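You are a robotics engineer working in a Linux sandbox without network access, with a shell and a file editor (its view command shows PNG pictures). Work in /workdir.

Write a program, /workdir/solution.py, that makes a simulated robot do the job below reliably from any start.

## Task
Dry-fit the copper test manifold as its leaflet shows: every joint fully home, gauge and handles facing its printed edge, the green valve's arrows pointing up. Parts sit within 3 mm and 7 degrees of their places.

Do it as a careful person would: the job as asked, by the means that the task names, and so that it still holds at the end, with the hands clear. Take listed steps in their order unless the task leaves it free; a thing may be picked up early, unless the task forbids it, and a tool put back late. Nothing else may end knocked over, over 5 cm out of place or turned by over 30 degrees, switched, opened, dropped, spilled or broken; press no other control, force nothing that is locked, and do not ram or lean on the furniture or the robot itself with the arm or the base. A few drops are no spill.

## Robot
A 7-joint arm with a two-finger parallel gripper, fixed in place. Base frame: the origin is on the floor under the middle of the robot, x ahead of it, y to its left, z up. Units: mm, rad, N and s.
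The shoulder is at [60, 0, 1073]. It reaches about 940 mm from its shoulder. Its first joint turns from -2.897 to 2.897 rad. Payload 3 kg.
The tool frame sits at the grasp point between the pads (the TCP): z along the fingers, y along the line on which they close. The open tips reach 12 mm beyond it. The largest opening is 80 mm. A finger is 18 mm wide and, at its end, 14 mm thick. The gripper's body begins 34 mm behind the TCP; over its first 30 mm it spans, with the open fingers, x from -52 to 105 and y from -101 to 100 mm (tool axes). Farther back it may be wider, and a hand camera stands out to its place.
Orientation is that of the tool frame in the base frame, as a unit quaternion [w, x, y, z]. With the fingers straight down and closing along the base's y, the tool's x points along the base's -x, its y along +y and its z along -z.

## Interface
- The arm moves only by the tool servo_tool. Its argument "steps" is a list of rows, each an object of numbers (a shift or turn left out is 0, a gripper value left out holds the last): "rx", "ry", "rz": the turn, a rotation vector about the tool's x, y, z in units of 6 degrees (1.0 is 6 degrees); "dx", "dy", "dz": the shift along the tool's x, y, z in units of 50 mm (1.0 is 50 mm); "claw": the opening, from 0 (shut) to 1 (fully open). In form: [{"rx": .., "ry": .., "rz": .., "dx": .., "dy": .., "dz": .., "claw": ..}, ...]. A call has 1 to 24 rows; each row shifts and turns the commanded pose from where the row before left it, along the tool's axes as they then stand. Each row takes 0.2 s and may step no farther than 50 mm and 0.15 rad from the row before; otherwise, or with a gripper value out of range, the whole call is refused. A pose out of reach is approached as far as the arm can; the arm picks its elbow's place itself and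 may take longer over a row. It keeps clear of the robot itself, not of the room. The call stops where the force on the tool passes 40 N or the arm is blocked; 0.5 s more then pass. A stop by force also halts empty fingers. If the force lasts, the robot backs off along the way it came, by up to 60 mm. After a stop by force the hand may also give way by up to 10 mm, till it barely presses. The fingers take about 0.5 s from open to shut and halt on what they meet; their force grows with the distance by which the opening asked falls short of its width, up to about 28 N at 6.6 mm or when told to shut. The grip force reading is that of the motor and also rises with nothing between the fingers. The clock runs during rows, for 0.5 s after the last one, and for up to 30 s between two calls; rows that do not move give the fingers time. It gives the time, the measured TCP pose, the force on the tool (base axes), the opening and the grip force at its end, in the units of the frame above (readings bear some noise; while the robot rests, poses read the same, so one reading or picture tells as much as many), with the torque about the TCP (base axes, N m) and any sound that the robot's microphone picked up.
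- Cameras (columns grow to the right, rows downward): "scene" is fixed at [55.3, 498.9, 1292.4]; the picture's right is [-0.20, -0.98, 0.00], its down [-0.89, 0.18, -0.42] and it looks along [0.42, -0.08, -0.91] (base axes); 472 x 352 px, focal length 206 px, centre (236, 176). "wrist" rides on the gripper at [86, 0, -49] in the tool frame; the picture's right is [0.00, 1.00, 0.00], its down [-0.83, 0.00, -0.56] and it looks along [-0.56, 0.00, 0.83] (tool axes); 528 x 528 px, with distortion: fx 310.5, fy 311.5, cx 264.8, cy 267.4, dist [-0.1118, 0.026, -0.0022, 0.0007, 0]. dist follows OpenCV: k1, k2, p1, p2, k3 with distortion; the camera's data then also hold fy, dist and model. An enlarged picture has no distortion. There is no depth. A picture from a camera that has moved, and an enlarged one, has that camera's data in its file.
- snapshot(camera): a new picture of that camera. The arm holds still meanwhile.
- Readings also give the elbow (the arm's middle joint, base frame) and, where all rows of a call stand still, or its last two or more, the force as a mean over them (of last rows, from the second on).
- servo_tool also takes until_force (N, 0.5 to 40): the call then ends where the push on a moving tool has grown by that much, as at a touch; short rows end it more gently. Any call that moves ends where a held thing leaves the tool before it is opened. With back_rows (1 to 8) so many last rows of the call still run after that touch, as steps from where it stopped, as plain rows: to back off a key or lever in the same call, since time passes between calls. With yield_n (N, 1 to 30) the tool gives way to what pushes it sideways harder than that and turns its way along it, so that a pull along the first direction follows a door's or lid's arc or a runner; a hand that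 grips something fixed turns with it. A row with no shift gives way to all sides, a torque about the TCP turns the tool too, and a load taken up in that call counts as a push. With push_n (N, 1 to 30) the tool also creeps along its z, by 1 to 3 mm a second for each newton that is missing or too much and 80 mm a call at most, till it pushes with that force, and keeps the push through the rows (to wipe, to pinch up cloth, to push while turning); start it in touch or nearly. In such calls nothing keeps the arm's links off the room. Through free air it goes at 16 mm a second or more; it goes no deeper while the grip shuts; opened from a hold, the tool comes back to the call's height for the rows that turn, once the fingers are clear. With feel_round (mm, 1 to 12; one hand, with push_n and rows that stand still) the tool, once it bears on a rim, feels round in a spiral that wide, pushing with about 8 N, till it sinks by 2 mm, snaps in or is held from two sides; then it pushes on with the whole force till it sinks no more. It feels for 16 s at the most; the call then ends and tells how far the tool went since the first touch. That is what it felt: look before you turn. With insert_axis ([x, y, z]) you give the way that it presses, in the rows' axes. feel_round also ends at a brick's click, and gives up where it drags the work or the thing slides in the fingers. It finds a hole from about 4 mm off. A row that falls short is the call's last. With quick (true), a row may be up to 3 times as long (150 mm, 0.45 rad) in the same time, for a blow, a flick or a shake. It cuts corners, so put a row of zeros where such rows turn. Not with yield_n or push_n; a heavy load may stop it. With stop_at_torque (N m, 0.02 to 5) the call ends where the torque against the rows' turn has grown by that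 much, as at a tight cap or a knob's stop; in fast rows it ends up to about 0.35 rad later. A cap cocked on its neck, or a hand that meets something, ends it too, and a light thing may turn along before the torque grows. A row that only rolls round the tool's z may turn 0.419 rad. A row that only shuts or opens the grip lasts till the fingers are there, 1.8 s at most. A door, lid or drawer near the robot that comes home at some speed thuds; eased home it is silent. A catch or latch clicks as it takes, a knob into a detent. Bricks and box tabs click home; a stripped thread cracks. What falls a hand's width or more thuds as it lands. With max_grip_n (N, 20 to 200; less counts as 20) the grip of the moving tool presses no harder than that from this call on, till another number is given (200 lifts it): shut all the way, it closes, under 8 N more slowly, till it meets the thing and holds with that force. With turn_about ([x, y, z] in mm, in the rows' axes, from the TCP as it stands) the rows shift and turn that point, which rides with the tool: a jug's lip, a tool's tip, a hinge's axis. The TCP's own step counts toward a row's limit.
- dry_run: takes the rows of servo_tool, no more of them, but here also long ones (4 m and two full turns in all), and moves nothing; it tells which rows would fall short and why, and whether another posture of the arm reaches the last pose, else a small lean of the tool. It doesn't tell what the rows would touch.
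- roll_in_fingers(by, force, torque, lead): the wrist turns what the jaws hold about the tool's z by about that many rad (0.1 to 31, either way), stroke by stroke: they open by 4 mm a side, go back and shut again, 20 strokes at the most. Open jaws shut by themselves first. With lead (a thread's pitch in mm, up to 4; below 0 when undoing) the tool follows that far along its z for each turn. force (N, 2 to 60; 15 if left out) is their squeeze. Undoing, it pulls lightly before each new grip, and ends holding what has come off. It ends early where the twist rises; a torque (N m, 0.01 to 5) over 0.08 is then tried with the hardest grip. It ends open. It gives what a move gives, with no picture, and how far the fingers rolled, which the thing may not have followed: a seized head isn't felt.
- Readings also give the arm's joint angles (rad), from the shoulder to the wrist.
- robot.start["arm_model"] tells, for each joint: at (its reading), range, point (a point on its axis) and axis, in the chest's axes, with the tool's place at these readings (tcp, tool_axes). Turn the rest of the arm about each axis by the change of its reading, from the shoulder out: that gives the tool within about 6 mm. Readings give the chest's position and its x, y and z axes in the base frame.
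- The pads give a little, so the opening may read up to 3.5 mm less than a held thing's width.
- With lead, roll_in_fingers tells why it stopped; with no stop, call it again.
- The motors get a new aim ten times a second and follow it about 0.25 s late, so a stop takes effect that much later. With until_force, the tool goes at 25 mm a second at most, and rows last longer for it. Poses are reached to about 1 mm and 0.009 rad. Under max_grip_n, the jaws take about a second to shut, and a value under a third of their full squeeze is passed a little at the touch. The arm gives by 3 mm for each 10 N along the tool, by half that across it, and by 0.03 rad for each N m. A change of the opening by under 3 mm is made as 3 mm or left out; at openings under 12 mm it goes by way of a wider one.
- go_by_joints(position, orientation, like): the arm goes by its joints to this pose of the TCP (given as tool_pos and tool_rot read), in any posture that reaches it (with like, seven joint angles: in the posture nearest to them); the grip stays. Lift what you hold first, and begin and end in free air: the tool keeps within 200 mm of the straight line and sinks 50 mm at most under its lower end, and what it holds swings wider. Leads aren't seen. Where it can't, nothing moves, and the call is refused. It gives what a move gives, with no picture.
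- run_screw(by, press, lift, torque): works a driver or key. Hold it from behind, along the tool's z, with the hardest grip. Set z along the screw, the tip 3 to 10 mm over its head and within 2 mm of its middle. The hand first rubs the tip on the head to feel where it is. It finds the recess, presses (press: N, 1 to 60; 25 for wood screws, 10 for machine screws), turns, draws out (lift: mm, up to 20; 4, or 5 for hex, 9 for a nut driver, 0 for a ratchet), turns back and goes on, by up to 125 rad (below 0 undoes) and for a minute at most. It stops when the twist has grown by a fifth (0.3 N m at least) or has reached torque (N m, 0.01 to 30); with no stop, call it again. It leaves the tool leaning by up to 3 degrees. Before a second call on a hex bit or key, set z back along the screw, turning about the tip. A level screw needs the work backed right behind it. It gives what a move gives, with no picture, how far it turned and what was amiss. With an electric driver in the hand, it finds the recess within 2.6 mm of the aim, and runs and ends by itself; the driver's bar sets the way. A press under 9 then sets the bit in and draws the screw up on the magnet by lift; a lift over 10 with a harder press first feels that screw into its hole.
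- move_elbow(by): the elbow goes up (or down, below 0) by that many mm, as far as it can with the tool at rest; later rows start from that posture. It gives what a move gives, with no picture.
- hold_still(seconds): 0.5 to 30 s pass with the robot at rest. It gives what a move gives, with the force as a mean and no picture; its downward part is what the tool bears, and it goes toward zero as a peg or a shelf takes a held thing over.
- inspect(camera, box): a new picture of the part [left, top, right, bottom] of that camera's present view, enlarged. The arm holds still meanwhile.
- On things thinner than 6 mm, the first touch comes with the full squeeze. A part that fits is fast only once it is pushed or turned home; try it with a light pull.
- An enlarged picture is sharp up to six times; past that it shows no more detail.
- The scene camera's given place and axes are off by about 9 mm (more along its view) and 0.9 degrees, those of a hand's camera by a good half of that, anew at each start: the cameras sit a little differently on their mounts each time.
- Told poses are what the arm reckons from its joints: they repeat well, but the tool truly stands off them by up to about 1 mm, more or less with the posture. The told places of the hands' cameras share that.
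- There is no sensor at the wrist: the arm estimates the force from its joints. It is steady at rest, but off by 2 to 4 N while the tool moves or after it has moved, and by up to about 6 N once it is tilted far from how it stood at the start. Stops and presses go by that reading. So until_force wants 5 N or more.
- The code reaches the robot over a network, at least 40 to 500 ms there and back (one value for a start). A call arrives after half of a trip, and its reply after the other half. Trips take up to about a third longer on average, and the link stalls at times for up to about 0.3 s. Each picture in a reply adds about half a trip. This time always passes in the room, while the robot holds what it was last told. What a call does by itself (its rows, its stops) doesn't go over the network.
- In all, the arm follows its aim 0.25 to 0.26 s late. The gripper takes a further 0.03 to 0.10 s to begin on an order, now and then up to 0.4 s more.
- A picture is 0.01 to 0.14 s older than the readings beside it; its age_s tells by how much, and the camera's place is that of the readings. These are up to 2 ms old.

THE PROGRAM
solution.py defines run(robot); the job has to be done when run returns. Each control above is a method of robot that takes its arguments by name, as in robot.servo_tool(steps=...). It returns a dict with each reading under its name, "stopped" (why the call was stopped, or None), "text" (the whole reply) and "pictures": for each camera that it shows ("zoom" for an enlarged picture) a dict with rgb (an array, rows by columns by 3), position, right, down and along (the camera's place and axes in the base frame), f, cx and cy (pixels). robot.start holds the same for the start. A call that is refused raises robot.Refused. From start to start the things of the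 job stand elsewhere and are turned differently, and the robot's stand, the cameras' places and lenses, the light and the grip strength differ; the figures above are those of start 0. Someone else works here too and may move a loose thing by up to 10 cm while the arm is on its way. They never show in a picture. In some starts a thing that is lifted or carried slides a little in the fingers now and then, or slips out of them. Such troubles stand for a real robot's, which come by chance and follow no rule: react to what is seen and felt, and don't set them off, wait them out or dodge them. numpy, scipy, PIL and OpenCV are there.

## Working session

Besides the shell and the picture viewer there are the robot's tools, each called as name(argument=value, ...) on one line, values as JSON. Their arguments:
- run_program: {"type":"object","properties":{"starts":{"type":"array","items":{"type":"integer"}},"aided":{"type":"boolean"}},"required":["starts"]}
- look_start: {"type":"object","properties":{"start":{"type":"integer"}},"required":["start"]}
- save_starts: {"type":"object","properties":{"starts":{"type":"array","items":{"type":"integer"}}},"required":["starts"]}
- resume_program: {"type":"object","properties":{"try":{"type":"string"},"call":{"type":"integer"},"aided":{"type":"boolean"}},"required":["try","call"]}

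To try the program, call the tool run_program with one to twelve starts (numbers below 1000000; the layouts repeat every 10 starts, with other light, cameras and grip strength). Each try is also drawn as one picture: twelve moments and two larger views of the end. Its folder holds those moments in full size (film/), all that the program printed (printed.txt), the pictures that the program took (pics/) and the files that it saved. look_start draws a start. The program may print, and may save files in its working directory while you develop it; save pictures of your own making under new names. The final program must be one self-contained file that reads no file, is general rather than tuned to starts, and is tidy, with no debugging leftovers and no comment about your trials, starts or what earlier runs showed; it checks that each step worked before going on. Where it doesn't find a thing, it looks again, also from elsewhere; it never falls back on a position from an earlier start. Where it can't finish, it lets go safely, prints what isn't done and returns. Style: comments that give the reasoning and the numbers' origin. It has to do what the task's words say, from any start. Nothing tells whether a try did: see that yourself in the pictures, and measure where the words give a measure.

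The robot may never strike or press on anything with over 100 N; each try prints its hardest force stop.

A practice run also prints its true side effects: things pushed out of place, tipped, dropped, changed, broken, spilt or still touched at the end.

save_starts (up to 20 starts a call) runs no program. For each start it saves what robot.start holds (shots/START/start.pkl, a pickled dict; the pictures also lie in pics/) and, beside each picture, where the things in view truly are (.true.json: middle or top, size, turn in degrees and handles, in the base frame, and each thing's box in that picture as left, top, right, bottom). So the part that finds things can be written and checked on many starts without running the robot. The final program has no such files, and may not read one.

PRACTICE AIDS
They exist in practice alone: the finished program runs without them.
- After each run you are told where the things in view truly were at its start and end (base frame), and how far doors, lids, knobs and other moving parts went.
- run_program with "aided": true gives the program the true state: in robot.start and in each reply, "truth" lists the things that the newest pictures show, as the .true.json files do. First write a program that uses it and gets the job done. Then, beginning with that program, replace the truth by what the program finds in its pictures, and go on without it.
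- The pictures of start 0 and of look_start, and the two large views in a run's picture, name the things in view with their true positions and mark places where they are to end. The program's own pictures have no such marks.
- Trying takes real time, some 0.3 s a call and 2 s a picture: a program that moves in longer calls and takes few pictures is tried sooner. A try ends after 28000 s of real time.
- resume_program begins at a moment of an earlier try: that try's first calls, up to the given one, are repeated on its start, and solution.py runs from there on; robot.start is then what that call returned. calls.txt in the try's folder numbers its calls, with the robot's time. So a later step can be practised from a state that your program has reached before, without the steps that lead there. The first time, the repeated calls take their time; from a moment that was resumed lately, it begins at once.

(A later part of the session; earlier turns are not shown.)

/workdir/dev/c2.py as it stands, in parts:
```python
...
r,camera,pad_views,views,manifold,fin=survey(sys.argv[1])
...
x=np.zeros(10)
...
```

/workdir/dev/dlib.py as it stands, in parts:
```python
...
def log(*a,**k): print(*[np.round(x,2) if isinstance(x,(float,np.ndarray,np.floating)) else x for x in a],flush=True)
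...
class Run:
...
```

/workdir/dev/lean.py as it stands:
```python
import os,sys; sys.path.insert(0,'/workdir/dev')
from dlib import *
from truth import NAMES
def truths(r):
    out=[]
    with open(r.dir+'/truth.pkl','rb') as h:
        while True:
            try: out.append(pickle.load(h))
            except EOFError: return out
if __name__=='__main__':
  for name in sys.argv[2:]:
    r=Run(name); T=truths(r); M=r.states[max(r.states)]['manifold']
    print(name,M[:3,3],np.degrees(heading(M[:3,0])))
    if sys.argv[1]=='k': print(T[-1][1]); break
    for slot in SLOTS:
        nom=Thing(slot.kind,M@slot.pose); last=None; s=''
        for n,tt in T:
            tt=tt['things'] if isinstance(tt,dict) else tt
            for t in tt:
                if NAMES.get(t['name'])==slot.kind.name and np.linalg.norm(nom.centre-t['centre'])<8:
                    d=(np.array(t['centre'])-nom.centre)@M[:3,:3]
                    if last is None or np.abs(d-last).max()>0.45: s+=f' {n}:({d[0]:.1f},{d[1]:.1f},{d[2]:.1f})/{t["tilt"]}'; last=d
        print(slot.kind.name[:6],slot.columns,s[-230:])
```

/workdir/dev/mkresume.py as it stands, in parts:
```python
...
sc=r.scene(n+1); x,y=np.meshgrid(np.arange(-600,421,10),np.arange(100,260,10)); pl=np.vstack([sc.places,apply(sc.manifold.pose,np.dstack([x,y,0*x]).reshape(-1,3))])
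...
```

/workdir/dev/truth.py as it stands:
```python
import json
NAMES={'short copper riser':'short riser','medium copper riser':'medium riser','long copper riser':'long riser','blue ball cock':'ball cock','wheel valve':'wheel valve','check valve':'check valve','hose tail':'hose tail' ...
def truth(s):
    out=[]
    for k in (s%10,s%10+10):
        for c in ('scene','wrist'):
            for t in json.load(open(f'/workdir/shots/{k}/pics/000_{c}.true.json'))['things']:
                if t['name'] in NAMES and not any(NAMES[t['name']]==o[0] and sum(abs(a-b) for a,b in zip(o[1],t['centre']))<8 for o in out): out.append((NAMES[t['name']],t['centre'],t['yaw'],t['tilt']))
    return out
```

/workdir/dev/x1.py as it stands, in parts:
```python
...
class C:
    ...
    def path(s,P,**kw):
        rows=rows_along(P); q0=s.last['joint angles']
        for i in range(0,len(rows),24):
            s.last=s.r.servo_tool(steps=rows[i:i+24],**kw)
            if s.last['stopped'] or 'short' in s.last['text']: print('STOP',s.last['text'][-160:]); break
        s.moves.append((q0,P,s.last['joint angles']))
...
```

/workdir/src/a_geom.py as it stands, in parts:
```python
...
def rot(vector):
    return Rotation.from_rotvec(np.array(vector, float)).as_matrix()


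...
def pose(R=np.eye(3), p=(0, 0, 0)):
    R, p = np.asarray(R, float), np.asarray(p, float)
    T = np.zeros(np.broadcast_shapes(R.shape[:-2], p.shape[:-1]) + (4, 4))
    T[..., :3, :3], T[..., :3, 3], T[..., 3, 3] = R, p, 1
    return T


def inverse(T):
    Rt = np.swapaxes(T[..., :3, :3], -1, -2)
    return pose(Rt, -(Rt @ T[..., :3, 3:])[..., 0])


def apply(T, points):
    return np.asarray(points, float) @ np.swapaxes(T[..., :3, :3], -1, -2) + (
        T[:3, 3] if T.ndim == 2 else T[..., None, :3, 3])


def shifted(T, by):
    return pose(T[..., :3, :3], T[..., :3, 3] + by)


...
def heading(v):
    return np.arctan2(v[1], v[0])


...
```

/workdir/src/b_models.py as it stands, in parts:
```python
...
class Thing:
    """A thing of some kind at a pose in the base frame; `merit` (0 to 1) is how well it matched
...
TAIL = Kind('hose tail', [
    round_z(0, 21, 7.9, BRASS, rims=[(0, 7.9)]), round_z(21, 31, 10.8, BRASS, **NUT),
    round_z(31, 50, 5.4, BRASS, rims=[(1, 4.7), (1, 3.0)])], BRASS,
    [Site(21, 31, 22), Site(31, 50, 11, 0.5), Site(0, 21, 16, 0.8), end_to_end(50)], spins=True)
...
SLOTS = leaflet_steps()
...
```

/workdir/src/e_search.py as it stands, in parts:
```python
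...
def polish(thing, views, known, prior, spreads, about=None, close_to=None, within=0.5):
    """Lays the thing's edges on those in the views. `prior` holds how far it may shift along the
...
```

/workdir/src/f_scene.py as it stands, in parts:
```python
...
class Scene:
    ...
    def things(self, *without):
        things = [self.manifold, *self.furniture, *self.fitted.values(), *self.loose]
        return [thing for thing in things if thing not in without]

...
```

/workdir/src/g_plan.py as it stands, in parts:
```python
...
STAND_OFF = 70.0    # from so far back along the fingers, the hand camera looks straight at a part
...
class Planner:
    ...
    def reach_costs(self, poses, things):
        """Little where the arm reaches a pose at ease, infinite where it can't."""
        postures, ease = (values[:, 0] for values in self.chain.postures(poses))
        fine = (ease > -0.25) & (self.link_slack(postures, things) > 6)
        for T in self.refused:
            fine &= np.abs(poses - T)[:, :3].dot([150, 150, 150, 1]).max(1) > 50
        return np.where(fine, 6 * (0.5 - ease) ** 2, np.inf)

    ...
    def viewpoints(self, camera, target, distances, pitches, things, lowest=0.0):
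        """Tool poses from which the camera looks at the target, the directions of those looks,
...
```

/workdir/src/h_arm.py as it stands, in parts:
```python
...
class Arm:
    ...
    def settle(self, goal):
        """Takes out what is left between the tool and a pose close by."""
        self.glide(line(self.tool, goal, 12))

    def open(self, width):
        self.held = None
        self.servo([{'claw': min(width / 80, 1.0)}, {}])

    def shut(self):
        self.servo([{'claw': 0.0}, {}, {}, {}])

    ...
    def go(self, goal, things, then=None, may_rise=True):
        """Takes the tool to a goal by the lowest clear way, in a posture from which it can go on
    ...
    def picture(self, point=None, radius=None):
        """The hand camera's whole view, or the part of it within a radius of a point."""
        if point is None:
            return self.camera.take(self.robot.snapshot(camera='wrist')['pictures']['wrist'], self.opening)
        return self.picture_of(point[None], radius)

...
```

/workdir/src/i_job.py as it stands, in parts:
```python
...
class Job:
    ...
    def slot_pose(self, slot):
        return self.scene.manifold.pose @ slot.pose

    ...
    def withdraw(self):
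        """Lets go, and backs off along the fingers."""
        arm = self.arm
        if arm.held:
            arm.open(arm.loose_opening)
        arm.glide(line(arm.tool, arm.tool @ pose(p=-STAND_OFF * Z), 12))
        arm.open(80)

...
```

run_program(starts=[77,73,78,80,81,82], aided=true)

```text
start 77: the program ran to its end; ended at 1179 s after 617 calls; force stops 0; side effects: none; picture: runs/028_start77/film.png
truly, at the start (base frame, mm): short copper riser middle [536.0, 628.0, 755.0], turned -76.0 degrees; blue ball cock middle [567.0, 28.0, 760.0], turned 8.0 degrees; short copper riser middle [435.0, 545.0, 755.0], turned 12.0 degrees; manifold gauge middle [506.0, -66.0, 788.0], turned 91.0 degrees; medium copper riser middle [695.0, 480.0, 785.0], turned -90.0 degrees; wheel valve middle [745.0, 55.0, 757.0], turned 13.0 degrees; hose tail middle [545.0, 426.0, 755.0], turned 143.0 degrees; medium copper riser middle [695.0, 535.0, 785.0], turned -90.0 degrees; check valve middle [721.0, 154.0, 759.0], turned -31.0 degrees; short copper riser middle [676.0, 324.0, 774.0], turned 37.0 degrees; return bend middle [447.0, 308.0, 763.0], turned 167.0 degrees; long copper riser middle [695.0, 590.0, 821.0], turned -90.0 degrees; short copper riser middle [628.0, 314.0, 774.0], turned 178.0 degrees; blue ball cock middle [428.0, 144.0, 760.0], turned 72.0 degrees; short copper riser middle [749.0, 547.0, 755.0], turned 165.0 degrees; air silencer middle [513.0, -152.0, 773.0], turned 112.0 degrees
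truly, at the end (base frame, mm): short copper riser middle [659.0, 70.0, 871.0], turned -80.0 degrees; blue ball cock middle [650.0, 370.0, 834.0], turned -90.0 degrees; short copper riser middle [659.0, 370.0, 871.0], turned 100.0 degrees; manifold gauge middle [658.0, 370.0, 918.0], turned -89.0 degrees; medium copper riser middle [660.0, 295.0, 810.0], turned -20.0 degrees; wheel valve middle [635.0, 294.0, 856.0], turned -89.0 degrees; hose tail middle [658.0, 294.0, 892.0], turned 91.0 degrees; medium copper riser middle [660.0, 220.0, 809.0], turned -40.0 degrees; check valve middle [660.0, 220.0, 858.0], turned -140.0 degrees; return bend middle [660.0, 182.0, 934.0], turned -90.0 degrees; long copper riser middle [660.0, 145.0, 845.0], turned -104.0 degrees; short copper riser middle [660.0, 370.0, 797.0], turned 107.0 degrees; blue ball cock middle [650.0, 70.0, 834.0], turned -89.0 degrees; short copper riser middle [660.0, 220.0, 894.0], turned -95.0 degrees; air silencer middle [658.0, 70.0, 903.0], turned 45.0 degrees; manifold leaflet middle [922.0, 122.0, 863.0], turned -97.0 degrees
The manifold is dry-fitted and checked.
fitted 16 calls 617 real 753 cpu 155

start 73: the program ran to its end; ended at 1228 s after 647 calls; force stops 0; side effects: none; picture: runs/028_start73/film.png
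truly, at the start (base frame, mm): blue ball cock middle [464.0, 105.0, 760.0], turned 128.0 degrees; short copper riser middle [516.0, 585.0, 755.0], turned -134.0 degrees; manifold gauge middle [677.0, -32.0, 770.0], turned 105.0 degrees; medium copper riser middle [646.0, 422.0, 785.0], turned -79.0 degrees; wheel valve middle [637.0, -114.0, 765.0], turned -62.0 degrees; hose tail middle [428.0, 573.0, 740.0], turned 17.0 degrees; medium copper riser middle [636.0, 476.0, 785.0], turned -79.0 degrees; check valve middle [608.0, -256.0, 759.0], turned -3.0 degrees; short copper riser middle [381.0, 298.0, 755.0], turned 74.0 degrees; return bend middle [559.0, 139.0, 774.0], turned 70.0 degrees; long copper riser middle [626.0, 530.0, 821.0], turned -79.0 degrees; short copper riser middle [680.0, 284.0, 755.0], turned -157.0 degrees; blue ball cock middle [732.0, -247.0, 760.0], turned 17.0 degrees; short copper riser middle [680.0, 582.0, 755.0], turned -34.0 degrees; air silencer middle [650.0, 116.0, 774.0], turned 85.0 degrees; fittings board middle [509.0, -138.0, 747.0], turned -87.0 degrees
truly, at the end (base frame, mm): blue ball cock middle [601.0, 320.0, 834.0], turned -90.0 degrees; manifold gauge middle [609.0, 320.0, 918.0], turned -90.0 degrees; medium copper riser middle [609.0, 245.0, 810.0], turned 163.0 degrees; wheel valve middle [585.0, 245.0, 856.0], turned -90.0 degrees; hose tail middle [607.0, 245.0, 892.0], turned -45.0 degrees; medium copper riser middle [610.0, 170.0, 809.0], turned -128.0 degrees; check valve middle [610.0, 170.0, 858.0], turned -136.0 degrees; short copper riser middle [609.0, 320.0, 871.0], turned 119.0 degrees; return bend middle [610.0, 132.0, 934.0], turned 90.0 degrees; long copper riser middle [610.0, 95.0,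 845.0], turned -166.0 degrees; blue ball cock middle [601.0, 20.0, 834.0], turned -93.0 degrees; short copper riser middle [610.0, 170.0, 894.0], turned 111.0 degrees; air silencer middle [609.0, 20.0, 903.0], turned -46.0 degrees; manifold leaflet middle [822.0, 166.0, 863.0], turned -87.0 degrees; fittings board middle [509.0, -138.0, 747.0], turned -87.0 degrees
62 MISHAP the silencer has swivelled in the fingers, so its place is chosen anew
416 MISHAP the short riser slipped out of the fingers
The manifold is dry-fitted and checked.
fitted 16 calls 647 real 777 cpu 167

start 78: the program ran to its end; ended at 1336 s after 611 calls; force stops 0; side effects: none; picture: runs/028_start78/film.png
truly, at the start (base frame, mm): short copper riser middle [742.0, 381.0, 755.0], turned -142.0 degrees; blue ball cock middle [538.0, -258.0, 778.0], turned 99.0 degrees; short copper riser middle [704.0, 348.0, 755.0], turned -133.0 degrees; manifold gauge middle [499.0, -32.0, 770.0], turned -155.0 degrees; medium copper riser middle [645.0, 380.0, 785.0], turned -90.0 degrees; wheel valve middle [697.0, -159.0, 775.0], turned -83.0 degrees; hose tail middle [410.0, 201.0, 755.0], turned -166.0 degrees; medium copper riser middle [645.0, 435.0, 785.0], turned -90.0 degrees; check valve middle [631.0, -320.0, 743.0], turned -152.0 degrees; short copper riser middle [375.0, 286.0, 755.0], turned 49.0 degrees; return bend middle [456.0, 272.0, 763.0], turned -137.0 degrees; long copper riser middle [645.0, 490.0, 821.0], turned -90.0 degrees; short copper riser middle [485.0, 534.0, 755.0], turned -52.0 degrees; blue ball cock middle [364.0, -154.0, 760.0], turned 48.0 degrees; short copper riser middle [528.0, 549.0, 738.0], turned 0.0 degrees; air silencer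 middle [435.0, -332.0, 755.0], turned 4.0 degrees
truly, at the end (base frame, mm): short copper riser middle [610.0, -30.0, 797.0], turned 40.0 degrees; blue ball cock middle [601.0, 270.0, 834.0], turned -90.0 degrees; short copper riser middle [610.0, 270.0, 797.0], turned -118.0 degrees; manifold gauge middle [609.0, 270.0, 918.0], turned -90.0 degrees; medium copper riser middle [609.0, 195.0, 810.0], turned -94.0 degrees; wheel valve middle [585.0, 195.0, 856.0], turned -90.0 degrees; hose tail middle [607.0, 195.0, 892.0], turned 102.0 degrees; medium copper riser middle [610.0, 120.0, 809.0], turned -70.0 degrees; check valve middle [610.0, 120.0, 858.0], turned -55.0 degrees; short copper riser middle [609.0, -30.0, 871.0], turned 179.0 degrees; return bend middle [610.0, 82.0, 934.0], turned -90.0 degrees; long copper riser middle [610.0, 45.0, 845.0], turned 38.0 degrees; short copper riser middle [609.0, 270.0, 871.0], turned 160.0 degrees; blue ball cock middle [601.0, -30.0, 834.0], turned -90.0 degrees; short copper riser middle [610.0, 120.0, 894.0], turned -76.0 degrees; air silencer middle [609.0, -30.0, 903.0], turned 17.0 degrees
The manifold is dry-fitted and checked.
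fitted 16 calls 611 real 800 cpu 152

start 80: the program ran to its end; ended at 1277 s after 621 calls; force stops 1, the hardest at 40 N; side effects: none; picture: runs/028_start80/film.png
truly, at the start (base frame, mm): short copper riser middle [125.0, 733.0, 755.0], turned -76.0 degrees; blue ball cock middle [597.0, -49.0, 760.0], turned -141.0 degrees; short copper riser middle [140.0, 356.0, 755.0], turned 77.0 degrees; manifold gauge middle [782.0, 120.0, 770.0], turned 87.0 degrees; medium copper riser middle [293.0, 619.0, 785.0], turned -45.0 degrees; wheel valve middle [433.0, 174.0, 757.0], turned -76.0 degrees; hose tail middle [211.0, 758.0, 755.0], turned -104.0 degrees; medium copper riser middle [255.0, 658.0, 785.0], turned -45.0 degrees; check valve middle [542.0, 443.0, 759.0], turned -122.0 degrees; short copper riser middle [217.0, 445.0, 755.0], turned -137.0 degrees; return bend middle [233.0, 332.0, 763.0], turned 113.0 degrees; long copper riser middle [216.0, 697.0, 821.0], turned -45.0 degrees; short copper riser middle [136.0, 425.0, 755.0], turned -162.0 degrees; blue ball cock middle [313.0, 229.0, 760.0], turned -171.0 degrees; short copper riser middle [157.0, 601.0, 773.0], turned 0.0 degrees; air silencer middle [535.0, 234.0, 741.0], turned 6.0 degrees
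truly, at the end (base frame, mm): short copper riser middle [346.0, 516.0, 871.0], turned -9.0 degrees; blue ball cock middle [340.0, 510.0, 834.0], turned -46.0 degrees; short copper riser middle [452.0, 410.0, 894.0], turned 84.0 degrees; manifold gauge middle [345.0, 516.0, 918.0], turned -46.0 degrees; medium copper riser middle [399.0, 463.0, 810.0], turned 151.0 degrees; wheel valve middle [382.0, 445.0, 856.0], turned -45.0 degrees; hose tail middle [397.0, 461.0, 892.0], turned 77.0 degrees; medium copper riser middle [453.0, 410.0, 809.0], turned -76.0 degrees; check valve middle [452.0, 410.0, 858.0], turned -69.0 degrees; short copper riser middle [346.0, 516.0, 797.0], turned -95.0 degrees; return bend middle [479.0, 384.0, 934.0], turned 135.0 degrees; long copper riser middle [506.0, 357.0, 845.0], turned -87.0 degrees; short copper riser middle [558.0, 304.0, 871.0], turned 93.0 degrees; blue ball cock middle [552.0, 298.0, 834.0], turned -46.0 degrees; short copper riser middle [559.0, 304.0, 797.0], turned 16.0 degrees; air silencer middle [557.0, 303.0, 903.0], turned 6.0 degrees
478 MISHAP the fingers did not close on the silencer as planned
The manifold is dry-fitted and checked.
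fitted 16 calls 621 real 782 cpu 150

start 81: the program ran to its end; ended at 1492 s after 647 calls; force stops 0; side effects: none; picture: runs/028_start81/film.png
truly, at the start (base frame, mm): short copper riser middle [66.0, 592.0, 738.0], turned -135.0 degrees; blue ball cock middle [267.0, 544.0, 779.0], turned 162.0 degrees; short copper riser middle [225.0, 615.0, 774.0], turned -116.0 degrees; manifold gauge middle [473.0, 483.0, 770.0], turned 178.0 degrees; medium copper riser middle [152.0, 760.0, 785.0], turned -45.0 degrees; wheel valve middle [344.0, 342.0, 757.0], turned 163.0 degrees; hose tail middle [78.0, 545.0, 755.0], turned -53.0 degrees; medium copper riser middle [113.0, 799.0, 785.0], turned -45.0 degrees; check valve middle [649.0, 296.0, 777.0], turned 132.0 degrees; short copper riser middle [238.0, 734.0, 755.0], turned 47.0 degrees; return bend middle [-56.0, 817.0, 763.0], turned 81.0 degrees; long copper riser middle [74.0, 838.0, 821.0], turned -45.0 degrees; short copper riser middle [257.0, 704.0, 755.0], turned 28.0 degrees; blue ball cock middle [539.0, 137.0, 742.0], turned 39.0 degrees; short copper riser middle [36.0, 684.0, 773.0], turned 4.0 degrees; air silencer middle [535.0, 497.0, 755.0], turned 31.0 degrees
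truly, at the end (base frame, mm): short copper riser middle [311.0, 552.0, 894.0], turned 97.0 degrees; blue ball cock middle [199.0, 651.0, 834.0], turned -45.0 degrees; short copper riser middle [205.0, 657.0, 871.0], turned 17.0 degrees; manifold gauge middle [205.0, 657.0, 918.0], turned -44.0 degrees; medium copper riser middle [258.0, 604.0, 810.0], turned -107.0 degrees; wheel valve middle [240.0, 587.0, 856.0], turned -45.0 degrees; hose tail middle [256.0, 602.0, 892.0], turned -74.0 degrees; medium copper riser middle [311.0, 552.0, 809.0], turned -88.0 degrees; check valve middle [311.0, 552.0, 858.0], turned -164.0 degrees; short copper riser middle [205.0, 658.0, 797.0], turned 15.0 degrees; return bend middle [338.0, 525.0, 934.0], turned 135.0 degrees; long copper riser middle [364.0, 499.0, 845.0], turned -51.0 degrees; blue ball cock middle [411.0, 439.0, 834.0], turned -45.0 degrees; short copper riser middle [417.0, 445.0, 871.0], turned -129.0 degrees; air silencer middle [416.0, 445.0, 903.0], turned 72.0 degrees; manifold leaflet middle [422.0, 800.0, 863.0], turned -31.0 degrees
The manifold is dry-fitted and checked.
fitted 16 calls 647 real 845 cpu 166

start 82: the program ran to its end; ended at 1139 s after 634 calls; force stops 0; side effects: none; picture: runs/028_start82/film.png
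truly, at the start (base frame, mm): short copper riser middle [392.0, 9.0, 755.0], turned -14.0 degrees; blue ball cock middle [632.0, -172.0, 760.0], turned 94.0 degrees; short copper riser middle [686.0, 300.0, 755.0], turned -128.0 degrees; manifold gauge middle [420.0, -317.0, 788.0], turned -22.0 degrees; medium copper riser middle [606.0, 325.0, 785.0], turned -90.0 degrees; wheel valve middle [383.0, -408.0, 757.0], turned -88.0 degrees; hose tail middle [588.0, 20.0, 774.0], turned -98.0 degrees; medium copper riser middle [606.0, 380.0, 785.0], turned -90.0 degrees; check valve middle [381.0, -203.0, 759.0], turned -118.0 degrees; short copper riser middle [573.0, 473.0, 755.0], turned -72.0 degrees; return bend middle [455.0, 132.0, 763.0], turned -106.0 degrees; long copper riser middle [607.0, 435.0, 821.0], turned -90.0 degrees; short copper riser middle [640.0, 263.0, 755.0], turned -30.0 degrees; blue ball cock middle [693.0, -332.0, 760.0], turned 57.0 degrees; short copper riser middle [520.0, 404.0, 773.0], turned 77.0 degrees; air silencer middle [539.0, -257.0, 773.0], turned 93.0 degrees
truly, at the end (base frame, mm): short copper riser middle [560.0, -130.0, 797.0], turned -44.0 degrees; blue ball cock middle [551.0, 170.0, 834.0], turned -89.0 degrees; short copper riser middle [559.0, 170.0, 871.0], turned -47.0 degrees; manifold gauge middle [559.0, 170.0, 918.0], turned -90.0 degrees; medium copper riser middle [559.0, 95.0, 810.0], turned -75.0 degrees; wheel valve middle [535.0, 95.0, 856.0], turned -90.0 degrees; hose tail middle [557.0, 95.0, 892.0], turned -88.0 degrees; medium copper riser middle [560.0, 20.0, 809.0], turned -119.0 degrees; check valve middle [560.0, 20.0, 858.0], turned -26.0 degrees; short copper riser middle [560.0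, 20.0, 894.0], turned 153.0 degrees; return bend middle [560.0, -17.0, 934.0], turned -90.0 degrees; long copper riser middle [560.0, -55.0, 845.0], turned -50.0 degrees; short copper riser middle [560.0, 170.0, 797.0], turned -17.0 degrees; blue ball cock middle [551.0, -130.0, 834.0], turned -90.0 degrees; short copper riser middle [559.0, -130.0, 871.0], turned 37.0 degrees; air silencer middle [559.0, -130.0, 903.0], turned -135.0 degrees
246 MISHAP the robot refused a move (it found no way there; nothing moved)
The manifold is dry-fitted and checked.
fitted 16 calls 634 real 749 cpu 160
```

```bash
cd /workdir; grep -n -B6 -A3 "reply stopped" runs/028_start80/log.txt | cut -c1-210; grep -n -B4 "MISHAP" runs/028_start80/log.txt | cut -c1-210; cat dev/exp1.py dev/exp2.py dev/lean2.py; grep -n -A9 "^WHEEL\|^TAIL\|^def riser\|^MEDIUM" src/b_models.py | head -60
```

```text
120-[255 445s]    options (554.38 556.26) (0.81 0.82)
121-[255 445s] verify the ball cock over socket 1 [ 1.93 -0.17 -0.05] [-0.18 -1.17] -0.52 0.81 0.88 T:[-0.2  0.8  0.6] yaw -0.6 tilt 1/1 T:[ 0.5 -1.   0.3] yaw -1.1 tilt 1/0
122-[255 445s] ===== the ball cock over socket 5 559.40
123-[259 449s] examine ball cock [  31. -226.   30.] ((ball cock [  30. -226.   30.] 0.74 (((ball  412 0.74)) 2.00 0.94) T:[ 0.1 -0.1  0.3] yaw 0.1 tilt 0/0))
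124-[259 450s] move True 1.70 21.00 0 [ 0. -0. 55.] lean (0 0)
125-[262 452s] pick [-0.2  -0.18 -0.23] 0.63 0.66 1.00 0.82 T:[0.3 0.1 0.5] yaw 0.4 tilt 0/0
126:[266 455s]   reply stopped in row 2: the force on the tool passed its limit at 40 N (the readings are from after the stop); the commanded pose is now the measured one stops so far: 1, the hardest at 40 N
127-stopped in row 2: the force on the tool passed its limit at 40 N (the readings are from after the stop); the commanded pose is now the measured one
128-[266 455s] grip 20.80 21.00 [-0.83 -0.92  0.11]
129-[272 463s] load [-0.18 -0.14 -0.36] [-0.8  -0.63 -1.62] 0.87 0.87
233-[468 642s] examine silencer [ -30. -130.   10.] ((silencer [ -32. -134.   10.] 0.84 (((silen 737 0.84) (silen 48 0.38)) 2.00 0.91) T:[ 0.7 -0.2  0.9] yaw - tilt 98/98))
234-[468 643s] move True 5.73 24.00 0 [-19.  -0.   8.] lean (8 90)
235-[471 646s] pick [ 0.06 -0.11 -0.01] 0.63 0.37 1.00 0.86 T:[ 0.6 -0.1  0.9] yaw - tilt 98/98
236-[475 648s] grip 0.00 24.00 [-0.18  0.19 -0.08]
237:[478 649s] MISHAP the fingers did not close on the silencer as planned
def _show(job,label,col):
    T=_TR[0]; T=T['things'] if isinstance(T,dict) else T; Mt=pose(rot(-Z*np.pi/2),(560,20,730)); out=label
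    for slot in SLOTS:
        if f'socket {col}' in slot.name:
            nom=Thing(slot.kind,Mt@slot.pose)
            for t in T:
                if _NAMES.get(t['name'],t['name'])==slot.kind.name and np.linalg.norm(nom.centre-t['centre'])<9:
                    d=(np.array(t['centre'])-nom.centre)@Mt[:3,:3]; out+=f" | {slot.kind.name[:4]} {d[0]:.0f} {d[1]:.0f} {d[2]:.1f} t{t['tilt']}"
    print(out)
def _build(job):
    arm=job.arm; sc=job.scene
    for kind,col in ((SILENCER,5),(GAUGE,1),(TAIL,2)):
        slot=[s for s in SLOTS if s.kind is kind][0]
        _,_,views=job.measure(slot); _show(job,'before',col)
        for over,force in ((0,7),(1.5,7),(0,30),(1.5,0)):
            part=sc.fitted[slot]; move=job.planner.plan(part,job.things(part))
            job.grasp(move,views)
            nominal=Thing(kind,job.slot_pose(slot)); by=(nominal.centre-arm.load.centre)*(X+Y)+over*sc.manifold.pose[:3,1]
            arm.shift(by)
            if force: arm.feel(line(arm.tool,shifted(arm.tool,-Z*(4+force*0.4)),1),force)
            f=arm.now['force']; arm.picture(); _show(job,f'  held {np.round(f,1)} {arm.now["text"].split("]]")[-1][-60:].strip()!r}',col)
            sc.fitted[slot]=arm.load; job.withdraw()
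            _,_,views=job.measure(slot); _show(job,f'after {over} {force}',col)
Job.build=_build
def _build(job):
    arm=job.arm; sc=job.scene; M=sc.manifold.pose; R=M[:3,:3]
    slot=[s for s in SLOTS if s.kind is TAIL][0]; ws=slot.below[0]
    nominal=Thing(TAIL,job.slot_pose(slot))
    views=job.tour(nominal.centre,2,(170,200),(45,60),45,sc.fitted[slot]); poses=[v.tool for v in views]
    start=sc.fitted[slot]; wheel=sc.fitted[ws]
    def look(label):
        vs=[]
        for T in poses:
            arm.go(T,job.things()); arm.settle(T); vs.append(arm.picture(nominal.centre-20*Z,62))
        seen=polish(start,vs,job.things(sc.fitted[slot]),[2,2,2,.01,.01,.1],(2,1,.5,.3)); w=polish(wheel,vs,job.things(sc.fitted[ws]),[2,2,2,.01,.01,.1],(2,1,.5,.3))
        sc.fitted[slot]=seen
        T=_TR[0]; T=T['things'] if isinstance(T,dict) else T
        print(label,'tail',(seen.centre-nominal.centre)@R,np.degrees(seen.pose[:3,2]@R)[:2],'wheel top',(apply(w.pose,Z*47)-apply(job.slot_pose(ws),Z*47))@R,[(t['centre'],t['yaw']) for t in T if t['name'] in('hose tail','wheel valve')],flush=True)
        return vs
    views=look('start'); views=look('again')
    for by,tilt in ((-1.5,0),(1.5,0),(0,0),(3,0),(-1.5,0),(4.5,0),(1.5,0),(1.5,2),(3,0),(3,2),(1,0),(4.5,3)):
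        part=sc.fitted[slot]; move=job.planner.plan(part,job.things(part))
        job.grasp(move,views)
        c=pose(p=arm.load.centre); arm.settle(shifted(c@pose(rot(-R[:,0]*np.radians(tilt)))@inverse(c)@arm.tool,by*R[:,1]))
        sc.fitted[slot]=part; y=arm.tool[:3,1]@R; job.withdraw()
        views=look(f'{by} {tilt} {y[:2].round(1)}')
Job.build=_build
from lean import *
for d in sorted(glob.glob('/workdir/runs/*')):
    name=d.split('/')[-1]
    if not os.path.exists(d+'/truth.pkl') or not os.path.exists(d+'/printed.txt') or 'fitted 16' not in open(d+'/printed.txt').read(): continue
    try: r=Run(name); T=truths(r); M=r.states[max(r.states)]['manifold']
    except Exception: continue
    # the true manifold: on a 50 mm grid along axes turned by a multiple of 45 degrees
    yaw=np.round(np.degrees(heading(M[:3,0]))/45)*45; R=rot(Z*np.radians(yaw)); sh=np.array([60,0,0.]); loc=(M[:3,3]-sh)@R
    loc2=np.array([np.round(loc[0]/10)*10,np.round(loc[1]/10)*10,730]); Mt=pose(R,R@loc2+sh)
    out=f'{name} {np.round((loc-loc2)[:2],1)}'
    for slot in SLOTS:
        if not (slot.columns==(1,) or slot.columns==[1] or slot.kind in (GAUGE,SILENCER) or 'socket 2' in slot.name): continue
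        nom=Thing(slot.kind,Mt@slot.pose); last=None
        for n,tt in T:
            for t in (tt['things'] if isinstance(tt,dict) else tt):
                if NAMES.get(t['name'])==slot.kind.name and np.linalg.norm(nom.centre-t['centre'])<8: last=t
        if last: dd=(np.array(last['centre'])-nom.centre)@R; out+=f" | {slot.kind.name[:4]} {dd[0]:4.1f} {dd[1]:4.1f} {dd[2]:4.1f} t{last['tilt']} y{(last['yaw']-yaw)%360:3.0f}"
    print(out)
95:def riser(name, length):
96-    tube = round_z(0, length, 7.95, COPPER, rims=[(0, 7.95), (1, 7.95), (0, 7.0), (1, 7.0)])
97-    sites = [Site(max(length - 45, length / 2 - 10), length, 16)]
98-    sites += [Site(length / 2 - 15, length - 30, 16, 0.3)] if length > 100 else []
99-    sites += [end_to_end(length)] if length < 80 else []
100-    return Kind(name, [tube], COPPER, sites, spins=True, twin=Y)
101-
102-
103-def arch(degrees):
104-    """Points on the middle line of the return bend."""
--
124:WHEEL = Kind('wheel valve', [
125-    socket(0, 20, BRASS, 10.2, chamfered=False), socket(56, 36, BRASS, 10.2, chamfered=False),
126-    round_y(12, 8, 10, BRASS, 28, **NUT), round_y(8, -13, 14, BRASS, 28, rims=[]),
127-    round_y(-13, -21.4, 14.6, BRASS, 28, rims=[]), round_y(-21, -24.5, 13, BRASS, 28, **NUT),
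128-    round_y(-24, -30, 8.4, BRASS, 28, rims=[]), round_y(-30, -41, 9.7, BRASS, 28, **NUT),
129-    round_y(-41, -47, 3.5, BRASS, 28, **NUT), round_y(-46.5, -51, 6.6, RED, 28, rims=[(0, 6.6)]),
130-    round_y(-51.5, -57.5, 18, ANY, 28, **NUT), Tube(handwheel(), 4.4, RED)], RED,
131-    [Site(44, 56, 21), Site((0, 6, 28), (0, -20, 28), 28.5, 0.2), end_to_end(56)]
132-    + [Site(*handwheel()[[i - 5, i + 5]], 9, 1.2, across=Y) for i in range(0, 84, 7)], twin=Y, heft=1.0, slouch=0.05)
133-CHECK = Kind('check valve', [
--
137:TAIL = Kind('hose tail', [
138-    round_z(0, 21, 7.9, BRASS, rims=[(0, 7.9)]), round_z(21, 31, 10.8, BRASS, **NUT),
139-    round_z(31, 50, 5.4, BRASS, rims=[(1, 4.7), (1, 3.0)])], BRASS,
140-    [Site(21, 31, 22), Site(31, 50, 11, 0.5), Site(0, 21, 16, 0.8), end_to_end(50)], spins=True)
141-SILENCER = Kind('silencer', [
142-    socket(0, 18, BRASS), round_z(18, 25, 11.8, BRASS, **NUT),
143-    round_z(25, 50.5, 11, TAN, r1=7, rims=[(1, 6.7)])], BRASS,
144-    [Site(18, 25, 24), Site(0, 18, 21, 0.8), end_to_end(51)], spins=True)
145-GAUGE = Kind('gauge', [
146-    socket(0, 18, BRASS), round_z(18, 25, 11.8, BRASS, **NUT), round_z(25, 31, 7, BRASS, **NUT),
```

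```bash
cd /workdir/dev; python lean2.py 2>&1 | python -c "
import sys,re
for l in sys.stdin:
    p=l.split('|'); print(p[0].strip()[:26].ljust(26),'|'.join(x for x in p[1:] if x.strip()[:4] in('medi','whee','hose')).rstrip())
"; cat ../runs/023_start62/printed.txt | cut -c1-200; python -c "
from lean import *
r=Run('028_start80'); T=truths(r); t=T[-1][1]; t=t['things'] if isinstance(t,dict) else t; print(t[0]); print(T[-1][1].keys() if isinstance(T[-1][1],dict) else '')"
```

```text
011_start13 [ 0.5 -0.2]     medi  0.0 -1.0  0.5 t1 y 40 | whee  0.0 -1.0 -1.0 t2 y  1 | hose -1.0 -3.0  0.0 t2 y100
011_start14 [-2.5 -2.7]     medi -3.1 -2.9  0.5 t1 y229 | whee -2.4 -3.7 -1.0 t2 y  1 | hose -3.1 -5.7  0.0 t2 y177
011_start15 [-2.5 -2.3]     medi -2.2 -2.9  0.5 t1 y 51 | whee -2.9 -3.7 -1.0 t2 y  0 | hose -2.2 -5.7  0.0 t2 y271
012_start20 [-3.2 -1.8]     medi -2.7 -2.9  0.5 t1 y 41 | whee -2.0 -3.7 -1.0 t2 y  0 | hose -2.7 -5.7  0.0 t2 y270
012_start28 [-0.9  0. ]     medi  0.0 -1.0  0.5 t1 y 50 | whee  0.0 -1.0 -1.0 t2 y359 | hose  0.0 -3.0  0.0 t2 y 14
012_start42 [-1.5  0.6]     medi  0.0 -1.0  0.5 t1 y275 | whee  0.0 -1.0 -1.0 t2 y  0 | hose  0.0 -3.0  0.0 t2 y151
013_start21 [-2.8 -2.8]     medi -2.1 -2.9  0.5 t1 y298 | whee -1.4 -3.7 -1.0 t2 y  0 | hose -2.1 -5.7  0.0 t2 y344
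013_start23 [ 0.7 -1.1]     medi  0.0 -1.0  0.5 t1 y 36 | whee  1.0 -1.0 -1.0 t2 y  2 | hose  1.0 -3.0  0.0 t2 y118
013_start29 [0.  0.1]       medi  0.0 -0.0  0.5 t1 y  5 | whee  0.0 -1.0 -1.0 t2 y359 | hose  0.0 -3.0  0.0 t2 y 87
014_start24 [-2.3 -4.2]     medi -3.1 -2.9  0.5 t1 y242 | whee -2.4 -3.7 -1.0 t2 y  0 | hose -3.1 -5.7  0.0 t2 y314
014_start27 [ 1.  -0.5]     medi  0.0 -0.0  0.5 t1 y 76 | whee  0.0 -1.0 -1.0 t2 y  0 | hose  0.0 -3.0  0.0 t2 y313
014_start36 [-2.2 -2.7]     medi -2.6 -2.9  0.5 t1 y326 | whee -3.3 -3.7 -1.0 t2 y359 | hose -3.3 -5.0  0.0 t2 y150
015_start51 [-3.4 -2.4]     medi -2.1 -2.9  0.5 t1 y298 | whee -1.4 -3.7 -1.0 t2 y  2 | hose -2.1 -5.7  0.0 t2 y343
015_start53 [-0.  -0.1]     medi  0.0 -0.0  0.5 t1 y267 | whee  0.0 -1.0 -1.0 t2 y359 | hose  0.0 -3.0  0.0 t2 y 14
015_start54 [-2.4 -2.5]     medi -3.1 -2.9  0.5 t1 y  9 | whee -3.8 -3.7 -1.0 t2 y359 | hose -3.1 -5.7  0.0 t2 y350
015_start56 [-3.5 -3.2]     medi -2.6 -2.9 -0.5 t1 y137 | whee -1.9 -3.7 -1.0 t2 y  2 | hose -2.6 -5.7  0.0 t2 y121
015_start57 [-0.5 -0.3]     medi  0.0 -0.0 -0.5 t1 y 88 | whee  0.0 -1.0 -1.0 t2 y  0 | hose  0.0 -3.0  0.0 t2 y137
016_start25 [-1.8 -2.2]     medi -2.2 -2.9  0.5 t1 y 98 | whee -2.9 -3.7 -1.0 t2 y  0 | hose -2.2 -5.7  0.0 t2 y 57
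021_start60 [-2.4 -3.4]     medi -2.7 -2.9  0.5 t1 y 15 | whee -2.0 -3.7 -1.0 t2 y  1 | hose -2.0 -5.0  0.0 t2 y 75
021_start61 [-2.8 -3.2]     medi -2.8 -3.6  0.5 t1 y299 | whee -2.8 -3.7 -1.0 t2 y  0 | hose -2.8 -6.4  0.0 t2 y  4
021_start62 [-1.  -0.1]     medi  0.0 -0.0 -0.5 t1 y295 | whee  0.0 -1.0 -1.0 t2 y  1 | hose  0.0 -3.0  0.0 t2 y255
021_start63 [-1.4 -0.3]     medi  0.0 -0.0  0.5 t1 y 38 | whee -1.0 -1.0 -1.0 t2 y359 | hose  0.0 -3.0  0.0 t2 y 15
021_start68 [-1.1 -1.4]     medi  0.0 -0.0  0.5 t1 y 51 | whee  0.0 -1.0 -1.0 t2 y  0 | hose -1.0 -3.0  0.0 t2 y189
022_start62 [-1.  -0.1]     medi  0.0 -1.0  0.5 t1 y299 | whee  3.0 -1.0 -1.0 t2 y  6 | hose  0.0 -3.0  0.0 t2 y260
023_start62 [-1.  -0.1]     medi  0.0 -1.0  0.5 t1 y298 | whee  2.0 -1.0 -1.0 t2 y  3 | hose  1.0 -3.0  0.0 t2 y256
024_start64 [-2.1 -3. ]     medi -3.1 -2.9  0.5 t1 y276 | whee -2.4 -3.7 -1.0 t2 y  0 | hose -2.4 -6.4  0.0 t2 y 64
024_start65 [-2.1 -3. ]     medi -2.2 -2.9  0.5 t1 y319 | whee -2.9 -3.7 -1.0 t2 y359 | hose -2.9 -5.0  0.0 t2 y219
024_start66 [-2.9 -2.4]     medi -2.6 -2.9  0.5 t1 y351 | whee -1.9 -3.7 -1.0 t2 y  1 | hose -2.6 -5.7  0.0 t2 y165
024_start69 [-0.7  0.5]     medi  0.0 -0.0  0.5 t1 y 23 | whee  0.0 -1.0 -1.0 t2 y  0 | hose  0.0 -2.0  0.0 t2 y 40
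024_start72 [0.6 0.1]       medi  0.0 -1.0  0.5 t1 y 16 | whee  0.0 -1.0 -1.0 t2 y  1 | hose  0.0 -3.0  0.0 t2 y271
026_start67 [ 0.2 -0. ]     medi  0.0 -1.0  0.5 t1 y107 | whee  0.0 -1.0 -1.0 t2 y  0 | hose  0.0 -3.0  0.0 t2 y241
028_start73 [-0.4  0.9]     medi  0.0 -1.0  0.5 t1 y253 | whee  0.0 -1.0 -1.0 t2 y  0 | hose  0.0 -3.0  0.0 t2 y 45
028_start77 [-0.9 -1. ]     medi  0.0 -0.0  0.5 t1 y 70 | whee  1.0 -1.0 -1.0 t2 y  1 | hose  1.0 -2.0  0.0 t2 y181
028_start78 [-0.2 -0.4]     medi  0.0 -1.0  0.5 t1 y356 | whee  0.0 -1.0 -1.0 t2 y  0 | hose  0.0 -3.0  0.0 t2 y192
028_start80 [-3.7 -3.3]     medi -2.7 -2.9  0.5 t1 y196 | whee -2.0 -3.7 -1.0 t2 y  0 | hose -2.7 -5.7  0.0 t2 y122
028_start81 [-2.1 -2.5]     medi -2.1 -2.9  0.5 t1 y298 | whee -2.8 -3.7 -1.0 t2 y  0 | hose -2.1 -5.7  0.0 t2 y331
028_start82 [-0.9  0.4]     medi  0.0 -1.0  0.5 t1 y 15 | whee  0.0 -1.0 -1.0 t2 y  0 | hose  0.0 -3.0  0.0 t2 y  2
start tail [ 1.13 -2.6   0.16] [-1.43 -0.37] wheel top [ 0.48 -1.9   0.98] [([535.0, 95.0, 856.0], -89.0), ([557.0, 95.0, 892.0], 165.0)]
again tail [ 1.02 -2.41  0.03] [-1.48 -0.36] wheel top [ 0.4  -1.83  1.  ] [([535.0, 95.0, 856.0], -89.0), ([557.0, 95.0, 892.0], 165.0)]
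-1.5 0 [-0.7  0.7] tail [ 0.73 -2.77 -0.01] [-1.5  -0.38] wheel top [ 0.46 -2.09  1.78] [([535.0, 95.0, 856.0], -89.0), ([557.0, 96.0, 892.0], 165.0)]
1.5 0 [-0.7  0.7] tail [ 1.11 -2.37 -0.05] [-1.46 -0.36] wheel top [ 0.63 -1.87  1.17] [([535.0, 95.0, 856.0], -89.0), ([557.0, 95.0, 892.0], 165.0)]
0 0 [-0.7  0.7] tail [ 0.96 -2.12 -0.27] [-1.49 -0.37] wheel top [ 0.74 -1.74  1.09] [([535.0, 95.0, 856.0], -89.0), ([557.0, 95.0, 892.0], 165.0)]
3 0 [-0.7  0.7] tail [ 1.18 -2.61 -0.2 ] [-1.48 -0.39] wheel top [ 0.69 -2.16  1.27] [([535.0, 94.0, 856.0], -89.0), ([557.0, 95.0, 892.0], 165.0)]
-1.5 0 [-0.7  0.7] tail [ 1.32 -3.36  0.24] [-1.44 -0.41] wheel top [ 0.68 -2.39  1.02] [([535.0, 94.0, 856.0], -88.0), ([557.0, 95.0, 892.0], 165.0)]
4.5 0 [-0.7  0.7] tail [ 1.56 -3.03 -0.08] [-1.49 -0.41] wheel top [ 0.87 -2.35  1.46] [([535.0, 94.0, 856.0], -88.0), ([557.0, 95.0, 892.0], 165.0)]
1.5 0 [-0.7  0.7] tail [ 1.17 -2.79  0.09] [-1.46 -0.37] wheel top [ 0.48 -2.06  1.04] [([535.0, 94.0, 856.0], -88.0), ([557.0, 95.0, 892.0], 165.0)]
1.5 2 [-0.7  0.7] tail [ 1.69 -2.86 -0.11] [-1.48 -0.38] wheel top [ 0.98 -2.14  1.31] [([535.0, 94.0, 856.0], -87.0), ([557.0, 95.0, 892.0], 166.0)]
3 0 [-0.7  0.7] tail [ 1.47 -3.2  -0.18] [-1.49 -0.41] wheel top [ 0.8  -2.52  1.07] [([535.0, 94.0, 856.0], -87.0), ([557.0, 95.0, 892.0], 166.0)]
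3 2 [-0.7  0.7] tail [ 1.63 -2.88  0.15] [-1.45 -0.4 ] wheel top [ 0.76 -2.15  1.16] [([535.0, 94.0, 856.0], -87.0), ([557.0, 95.0, 892.0], 166.0)]
1 0 [-0.7  0.7] tail [ 1.18 -2.48 -0.14] [-1.5  -0.38] wheel top [ 0.69 -2.14  1.51] [([535.0, 94.0, 856.0], -87.0), ([557.0, 95.0, 892.0], 166.0)]
4.5 3 [-0.7  0.7] tail [ 1.85 -2.91  0.02] [-1.46 -0.4 ] wheel top [ 0.99 -2.19  1.41] [([535.0, 93.0, 856.0], -87.0), ([557.0, 94.0, 892.0], 166.0)]
Not done: the hose tail over socket 2.
fitted 16 calls 252 real 178 cpu 11
{'name': 'short copper riser', 'centre': [346.0, 516.0, 871.0], 'size': [16.0, 16.0, 50.0], 'yaw': -9.0, 'tilt': 1, 'foot_top_z': [846.0, 896.0]}
```

```bash
cd /workdir/dev; cat > lean3.py <<'EOF'
from lean import *
from scipy.stats import norm
obs={}
for d in sorted(glob.glob('/workdir/runs/*')):
    name=d.split('/')[-1]
    if name[:3] in('022','023') or not os.path.exists(d+'/truth.pkl') or not os.path.exists(d+'/printed.txt') or 'fitted 16' not in open(d+'/printed.txt').read(): continue
    try: r=Run(name); T=truths(r); M=r.states[max(r.states)]['manifold']
    except Exception: continue
    yaw=np.round(np.degrees(heading(M[:3,0]))/45)*45; R=rot(Z*np.radians(yaw)); loc=M[:3,3]@R
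    loc2=np.array([np.round(loc[0]/10)*10,np.round(loc[1]/10)*10,730]); Mt=pose(R,R@loc2)
    for slot in SLOTS:
        nom=Thing(slot.kind,Mt@slot.pose); last=None
        for n,tt in T:
            for t in (tt['things'] if isinstance(tt,dict) else tt):
                if NAMES.get(t['name'])==slot.kind.name and np.linalg.norm(nom.centre-t['centre'])<8: last=t
        if last and slot.kind.spins: obs.setdefault(SLOTS.index(slot),[]).append((name,R,(np.array(last['centre'])-nom.centre)[:2]))
rng=np.random.default_rng(0)
for i,o in obs.items():
  for label,sel in (('all',o),('old',[x for x in o if x[0]<'022']),('new',[x for x in o if x[0]>'022'])):
    if label!='all' and SLOTS[i].kind is not TAIL: continue
    best=[]
    for my in np.arange(-3.6,1,0.05):
        for s in (.05,.1,.15,.2,.3,.4,.5,.7):
            ll=0
            for name,R,d in sel:
                m=(R@[0,my,0])[:2]; ll+=np.log(norm.cdf((d+.5-m)/s)-norm.cdf((d-.5-m)/s)+1e-9).sum()
            best.append((ll,my,s))
    print(SLOTS[i].name,label,len(sel),np.round(max(best),2))
EOF
python lean3.py
```

```text
the short riser over socket 1 all 35 [-11.94  -0.2    0.15]
the short riser over socket 5 all 35 [-9.19 -0.15  0.15]
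the medium riser over socket 2 all 35 [-20.32  -0.5    0.15]
the medium riser over socket 3 all 35 [-8.23 -0.    0.1 ]
the long riser over socket 4 all 35 [-8.93 -0.05  0.1 ]
the check valve over socket 3 all 35 [-8.88 -0.05  0.1 ]
the short riser over socket 1 all 35 [-75.15  -1.2    0.7 ]
the short riser over socket 5 all 35 [-68.57  -1.15   0.5 ]
the hose tail over socket 2 all 35 [-41.67  -3.05   0.4 ]
the hose tail over socket 2 old 23 [-25.36  -3.15   0.3 ]
the hose tail over socket 2 new 12 [-15.23  -2.95   0.4 ]
the short riser over socket 3 all 35 [-8.88 -0.05  0.1 ]
the silencer over socket 5 all 35 [-85.29  -1.75   0.7 ]
```

```bash
cd /workdir/dev; grep -n "=====" ../runs/028_start80/log.txt | sed -n 12,26p | cut -c1-100; cat build.sh; sed -n '/^def socket/,/^$/p' ../src/b_models.py; sed -n '/^class Site/,/^class Thing/p' ../src/b_models.py | head -70
```

```text
103:[221 408s] ===== the long riser over socket 4 490.40
106:[225 412s] ===== the ball cock over socket 1 497.80
119:[251 440s] ===== the ball cock over socket 1 551.00
122:[255 445s] ===== the ball cock over socket 5 559.40
136:[281 471s] ===== the ball cock over socket 5 611.90
139:[285 475s] ===== the wheel valve over socket 2 620.60
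151:[308 497s] ===== the wheel valve over socket 2 662.60
154:[312 500s] ===== the check valve over socket 3 669.60
167:[337 527s] ===== the check valve over socket 3 719.50
171:[341 531s] ===== the short riser over socket 1 727.50
183:[363 552s] ===== the short riser over socket 1 771.50
186:[369 555s] ===== the short riser over socket 5 781.50
199:[395 580s] ===== the short riser over socket 5 833.40
202:[399 583s] ===== the hose tail over socket 2 839.20
214:[429 611s] ===== the hose tail over socket 2 900.80
#!/bin/bash
cd /workdir; cat src/*.py dev/hooks.py $@ > solution.py; python -c "import ast;ast.parse(open('solution.py').read())"
def socket(mouth, floor, colour, r=10.5, x=0.0, chamfered=True):
    """A socket shows two circles at its mouth: the outside, and the 16 mm bore or its chamfer."""
    rims = [(0.015, r - 0.1), (0, 9.2)] if chamfered else [(0, r), (0, 8.1)]
    return round_z(mouth, floor, r, colour, x, rims=rims, bore=8.1)

class Site:
    """A stretch of a part, from a to b, that the pads can close on, `width` apart: along `across`,
    or from any side if that is None. `cost` ranks it against the part's other sites."""

    def __init__(self, a, b, width, cost=0.0, across=None):
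        self.a, self.b = (Z * end if np.isscalar(end) else np.array(end, float) for end in (a, b))
        self.width, self.cost, self.across = width, cost, across


class Kind:
    """One kind of thing. `mark` is the colour to seek it by; `spins` says that a turn about its
    axis makes no difference; `twin` is the half turn after which it looks and works the same.
    `heft` is its weight against the wheel valve's, and `back` the side to lay it on."""

    def __init__(self, name, solids, mark, sites=(), spins=False, twin=None, heft=0.15, back=-Y, slouch=0.0):
        self.name, self.shape, self.mark, self.sites, self.spins = name, Shape(solids), mark, sites, spins
        self.heft, self.balance = heft, np.vstack([s.surface(3) for s in solids]).mean(0)
        self.height = self.shape.skin(3)[:, 2].max()
        self.same = [np.eye(4)] + ([] if twin is None else [self.flip(twin)])
        self.standing = rot(X * slouch)     # how it stands on a flat top
        self.lying = rot(np.cross(Z, back) * np.pi / 2) @ rot(np.outer(range(4 if spins else 1), Z) * np.pi / 2)
        self.probes = spread_out(self.shape.skin(5), 48)    # they stand in for it in quick checks

    def flip(self, axis):
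        middle = Z * self.height / 2
        return pose(rot(np.pi * axis), middle - rot(np.pi * axis) @ middle)


class Thing:
```

```bash
cd /workdir/dev; cat > exp3.py <<'EOF'
def _build(job):
    arm=job.arm; sc=job.scene; M=sc.manifold.pose; R=M[:3,:3]
    slot=[s for s in SLOTS if s.kind is TAIL][0]; ws=slot.below[0]
    nominal=Thing(TAIL,job.slot_pose(slot))
    def leaning(y,deg,s=slot):
        T=job.slot_pose(s); c=pose(p=apply(T,Z*25)); return shifted(c@pose(rot(-R[:,0]*np.radians(deg)))@inverse(c)@T,y*R[:,1])
    start=Thing(TAIL,leaning(-2.8,-2)); wheel=sc.fitted[ws]; sc.fitted[slot]=start
    P,looks,costs=job.planner.viewpoints(arm.camera,nominal.centre,(175,),(35,45),job.things())
    side=looks@R[:,0]; poses=[P[np.argmin(costs*.1+s*side)] for s in (1,-1)]
    print('looks',[(T@arm.camera.in_tool)[:3,2]@R for T in poses])
    def look(label):
        vs=[]
        for T in poses:
            arm.go(T,job.things()); arm.settle(T); vs.append(arm.picture(nominal.centre-15*Z,50))
        seen=polish(start,vs,job.things(sc.fitted[slot]),[2,2,.01,.02,.02,.1],(1.5,1,.5,.3)); w=polish(wheel,vs,job.things(sc.fitted[ws]),[2,2,.01,.002,.002,.1],(1.5,1,.5,.3))
        T=_TR[0]; T=T['things'] if isinstance(T,dict) else T
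        print(label.ljust(22),'tail',((seen.centre-nominal.centre)@R)[:2],np.degrees(seen.pose[:3,2]@R)[:2].round(1),'wheel',((apply(w.pose,Z*47)-apply(job.slot_pose(ws),Z*47))@R)[:2],[(t['centre'][:2],t['tilt']) for t in T if t['name'] in('hose tail',)],flush=True)
        return vs
    views=look('start'); views=look('again')
    for y,deg in ((-2.8,-2),(-2.8,-3.5),(0.7,0),(-3.5,-4),(-1.5,-2),(-2,-3.5),(-4.5,-2),(0.7,0),(-2.8,-3.5),(-1.5,-3.5),(2.8,2),(-2.8,-0.5),(-1.5,-2)):
        part=sc.fitted[slot]=start
        tool=pose(np.column_stack([-R[:,0],R[:,1],-Z]),apply(nominal.pose,Z*29))
        if job.planner.reach_costs(tool[None],[])[0]>job.planner.reach_costs((tool@pose(rot(Z*np.pi)))[None],[])[0]: tool=tool@pose(rot(Z*np.pi))
        grip=inverse(nominal.pose)@tool
        goal=start.pose@grip
        arm.go(goal@pose(p=-STAND_OFF*Z),job.things(),then=goal); arm.open(36); arm.settle(goal@pose(p=-20*Z)); arm.settle(goal); arm.shut()
        arm.held=Thing(TAIL,inverse(grip)); sc.fitted.pop(slot)
        arm.settle(leaning(y,deg)@grip); f=np.array(arm.now['force'])@R
        sc.fitted[slot]=start; job.withdraw()
        views=look(f'{y} {deg} F{f[1]:.0f}')
Job.build=_build
EOF
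python mkresume.py 028_start80 429; bash build.sh /tmp/resume.py dev/exp3.py
```

```text
(no output)
```

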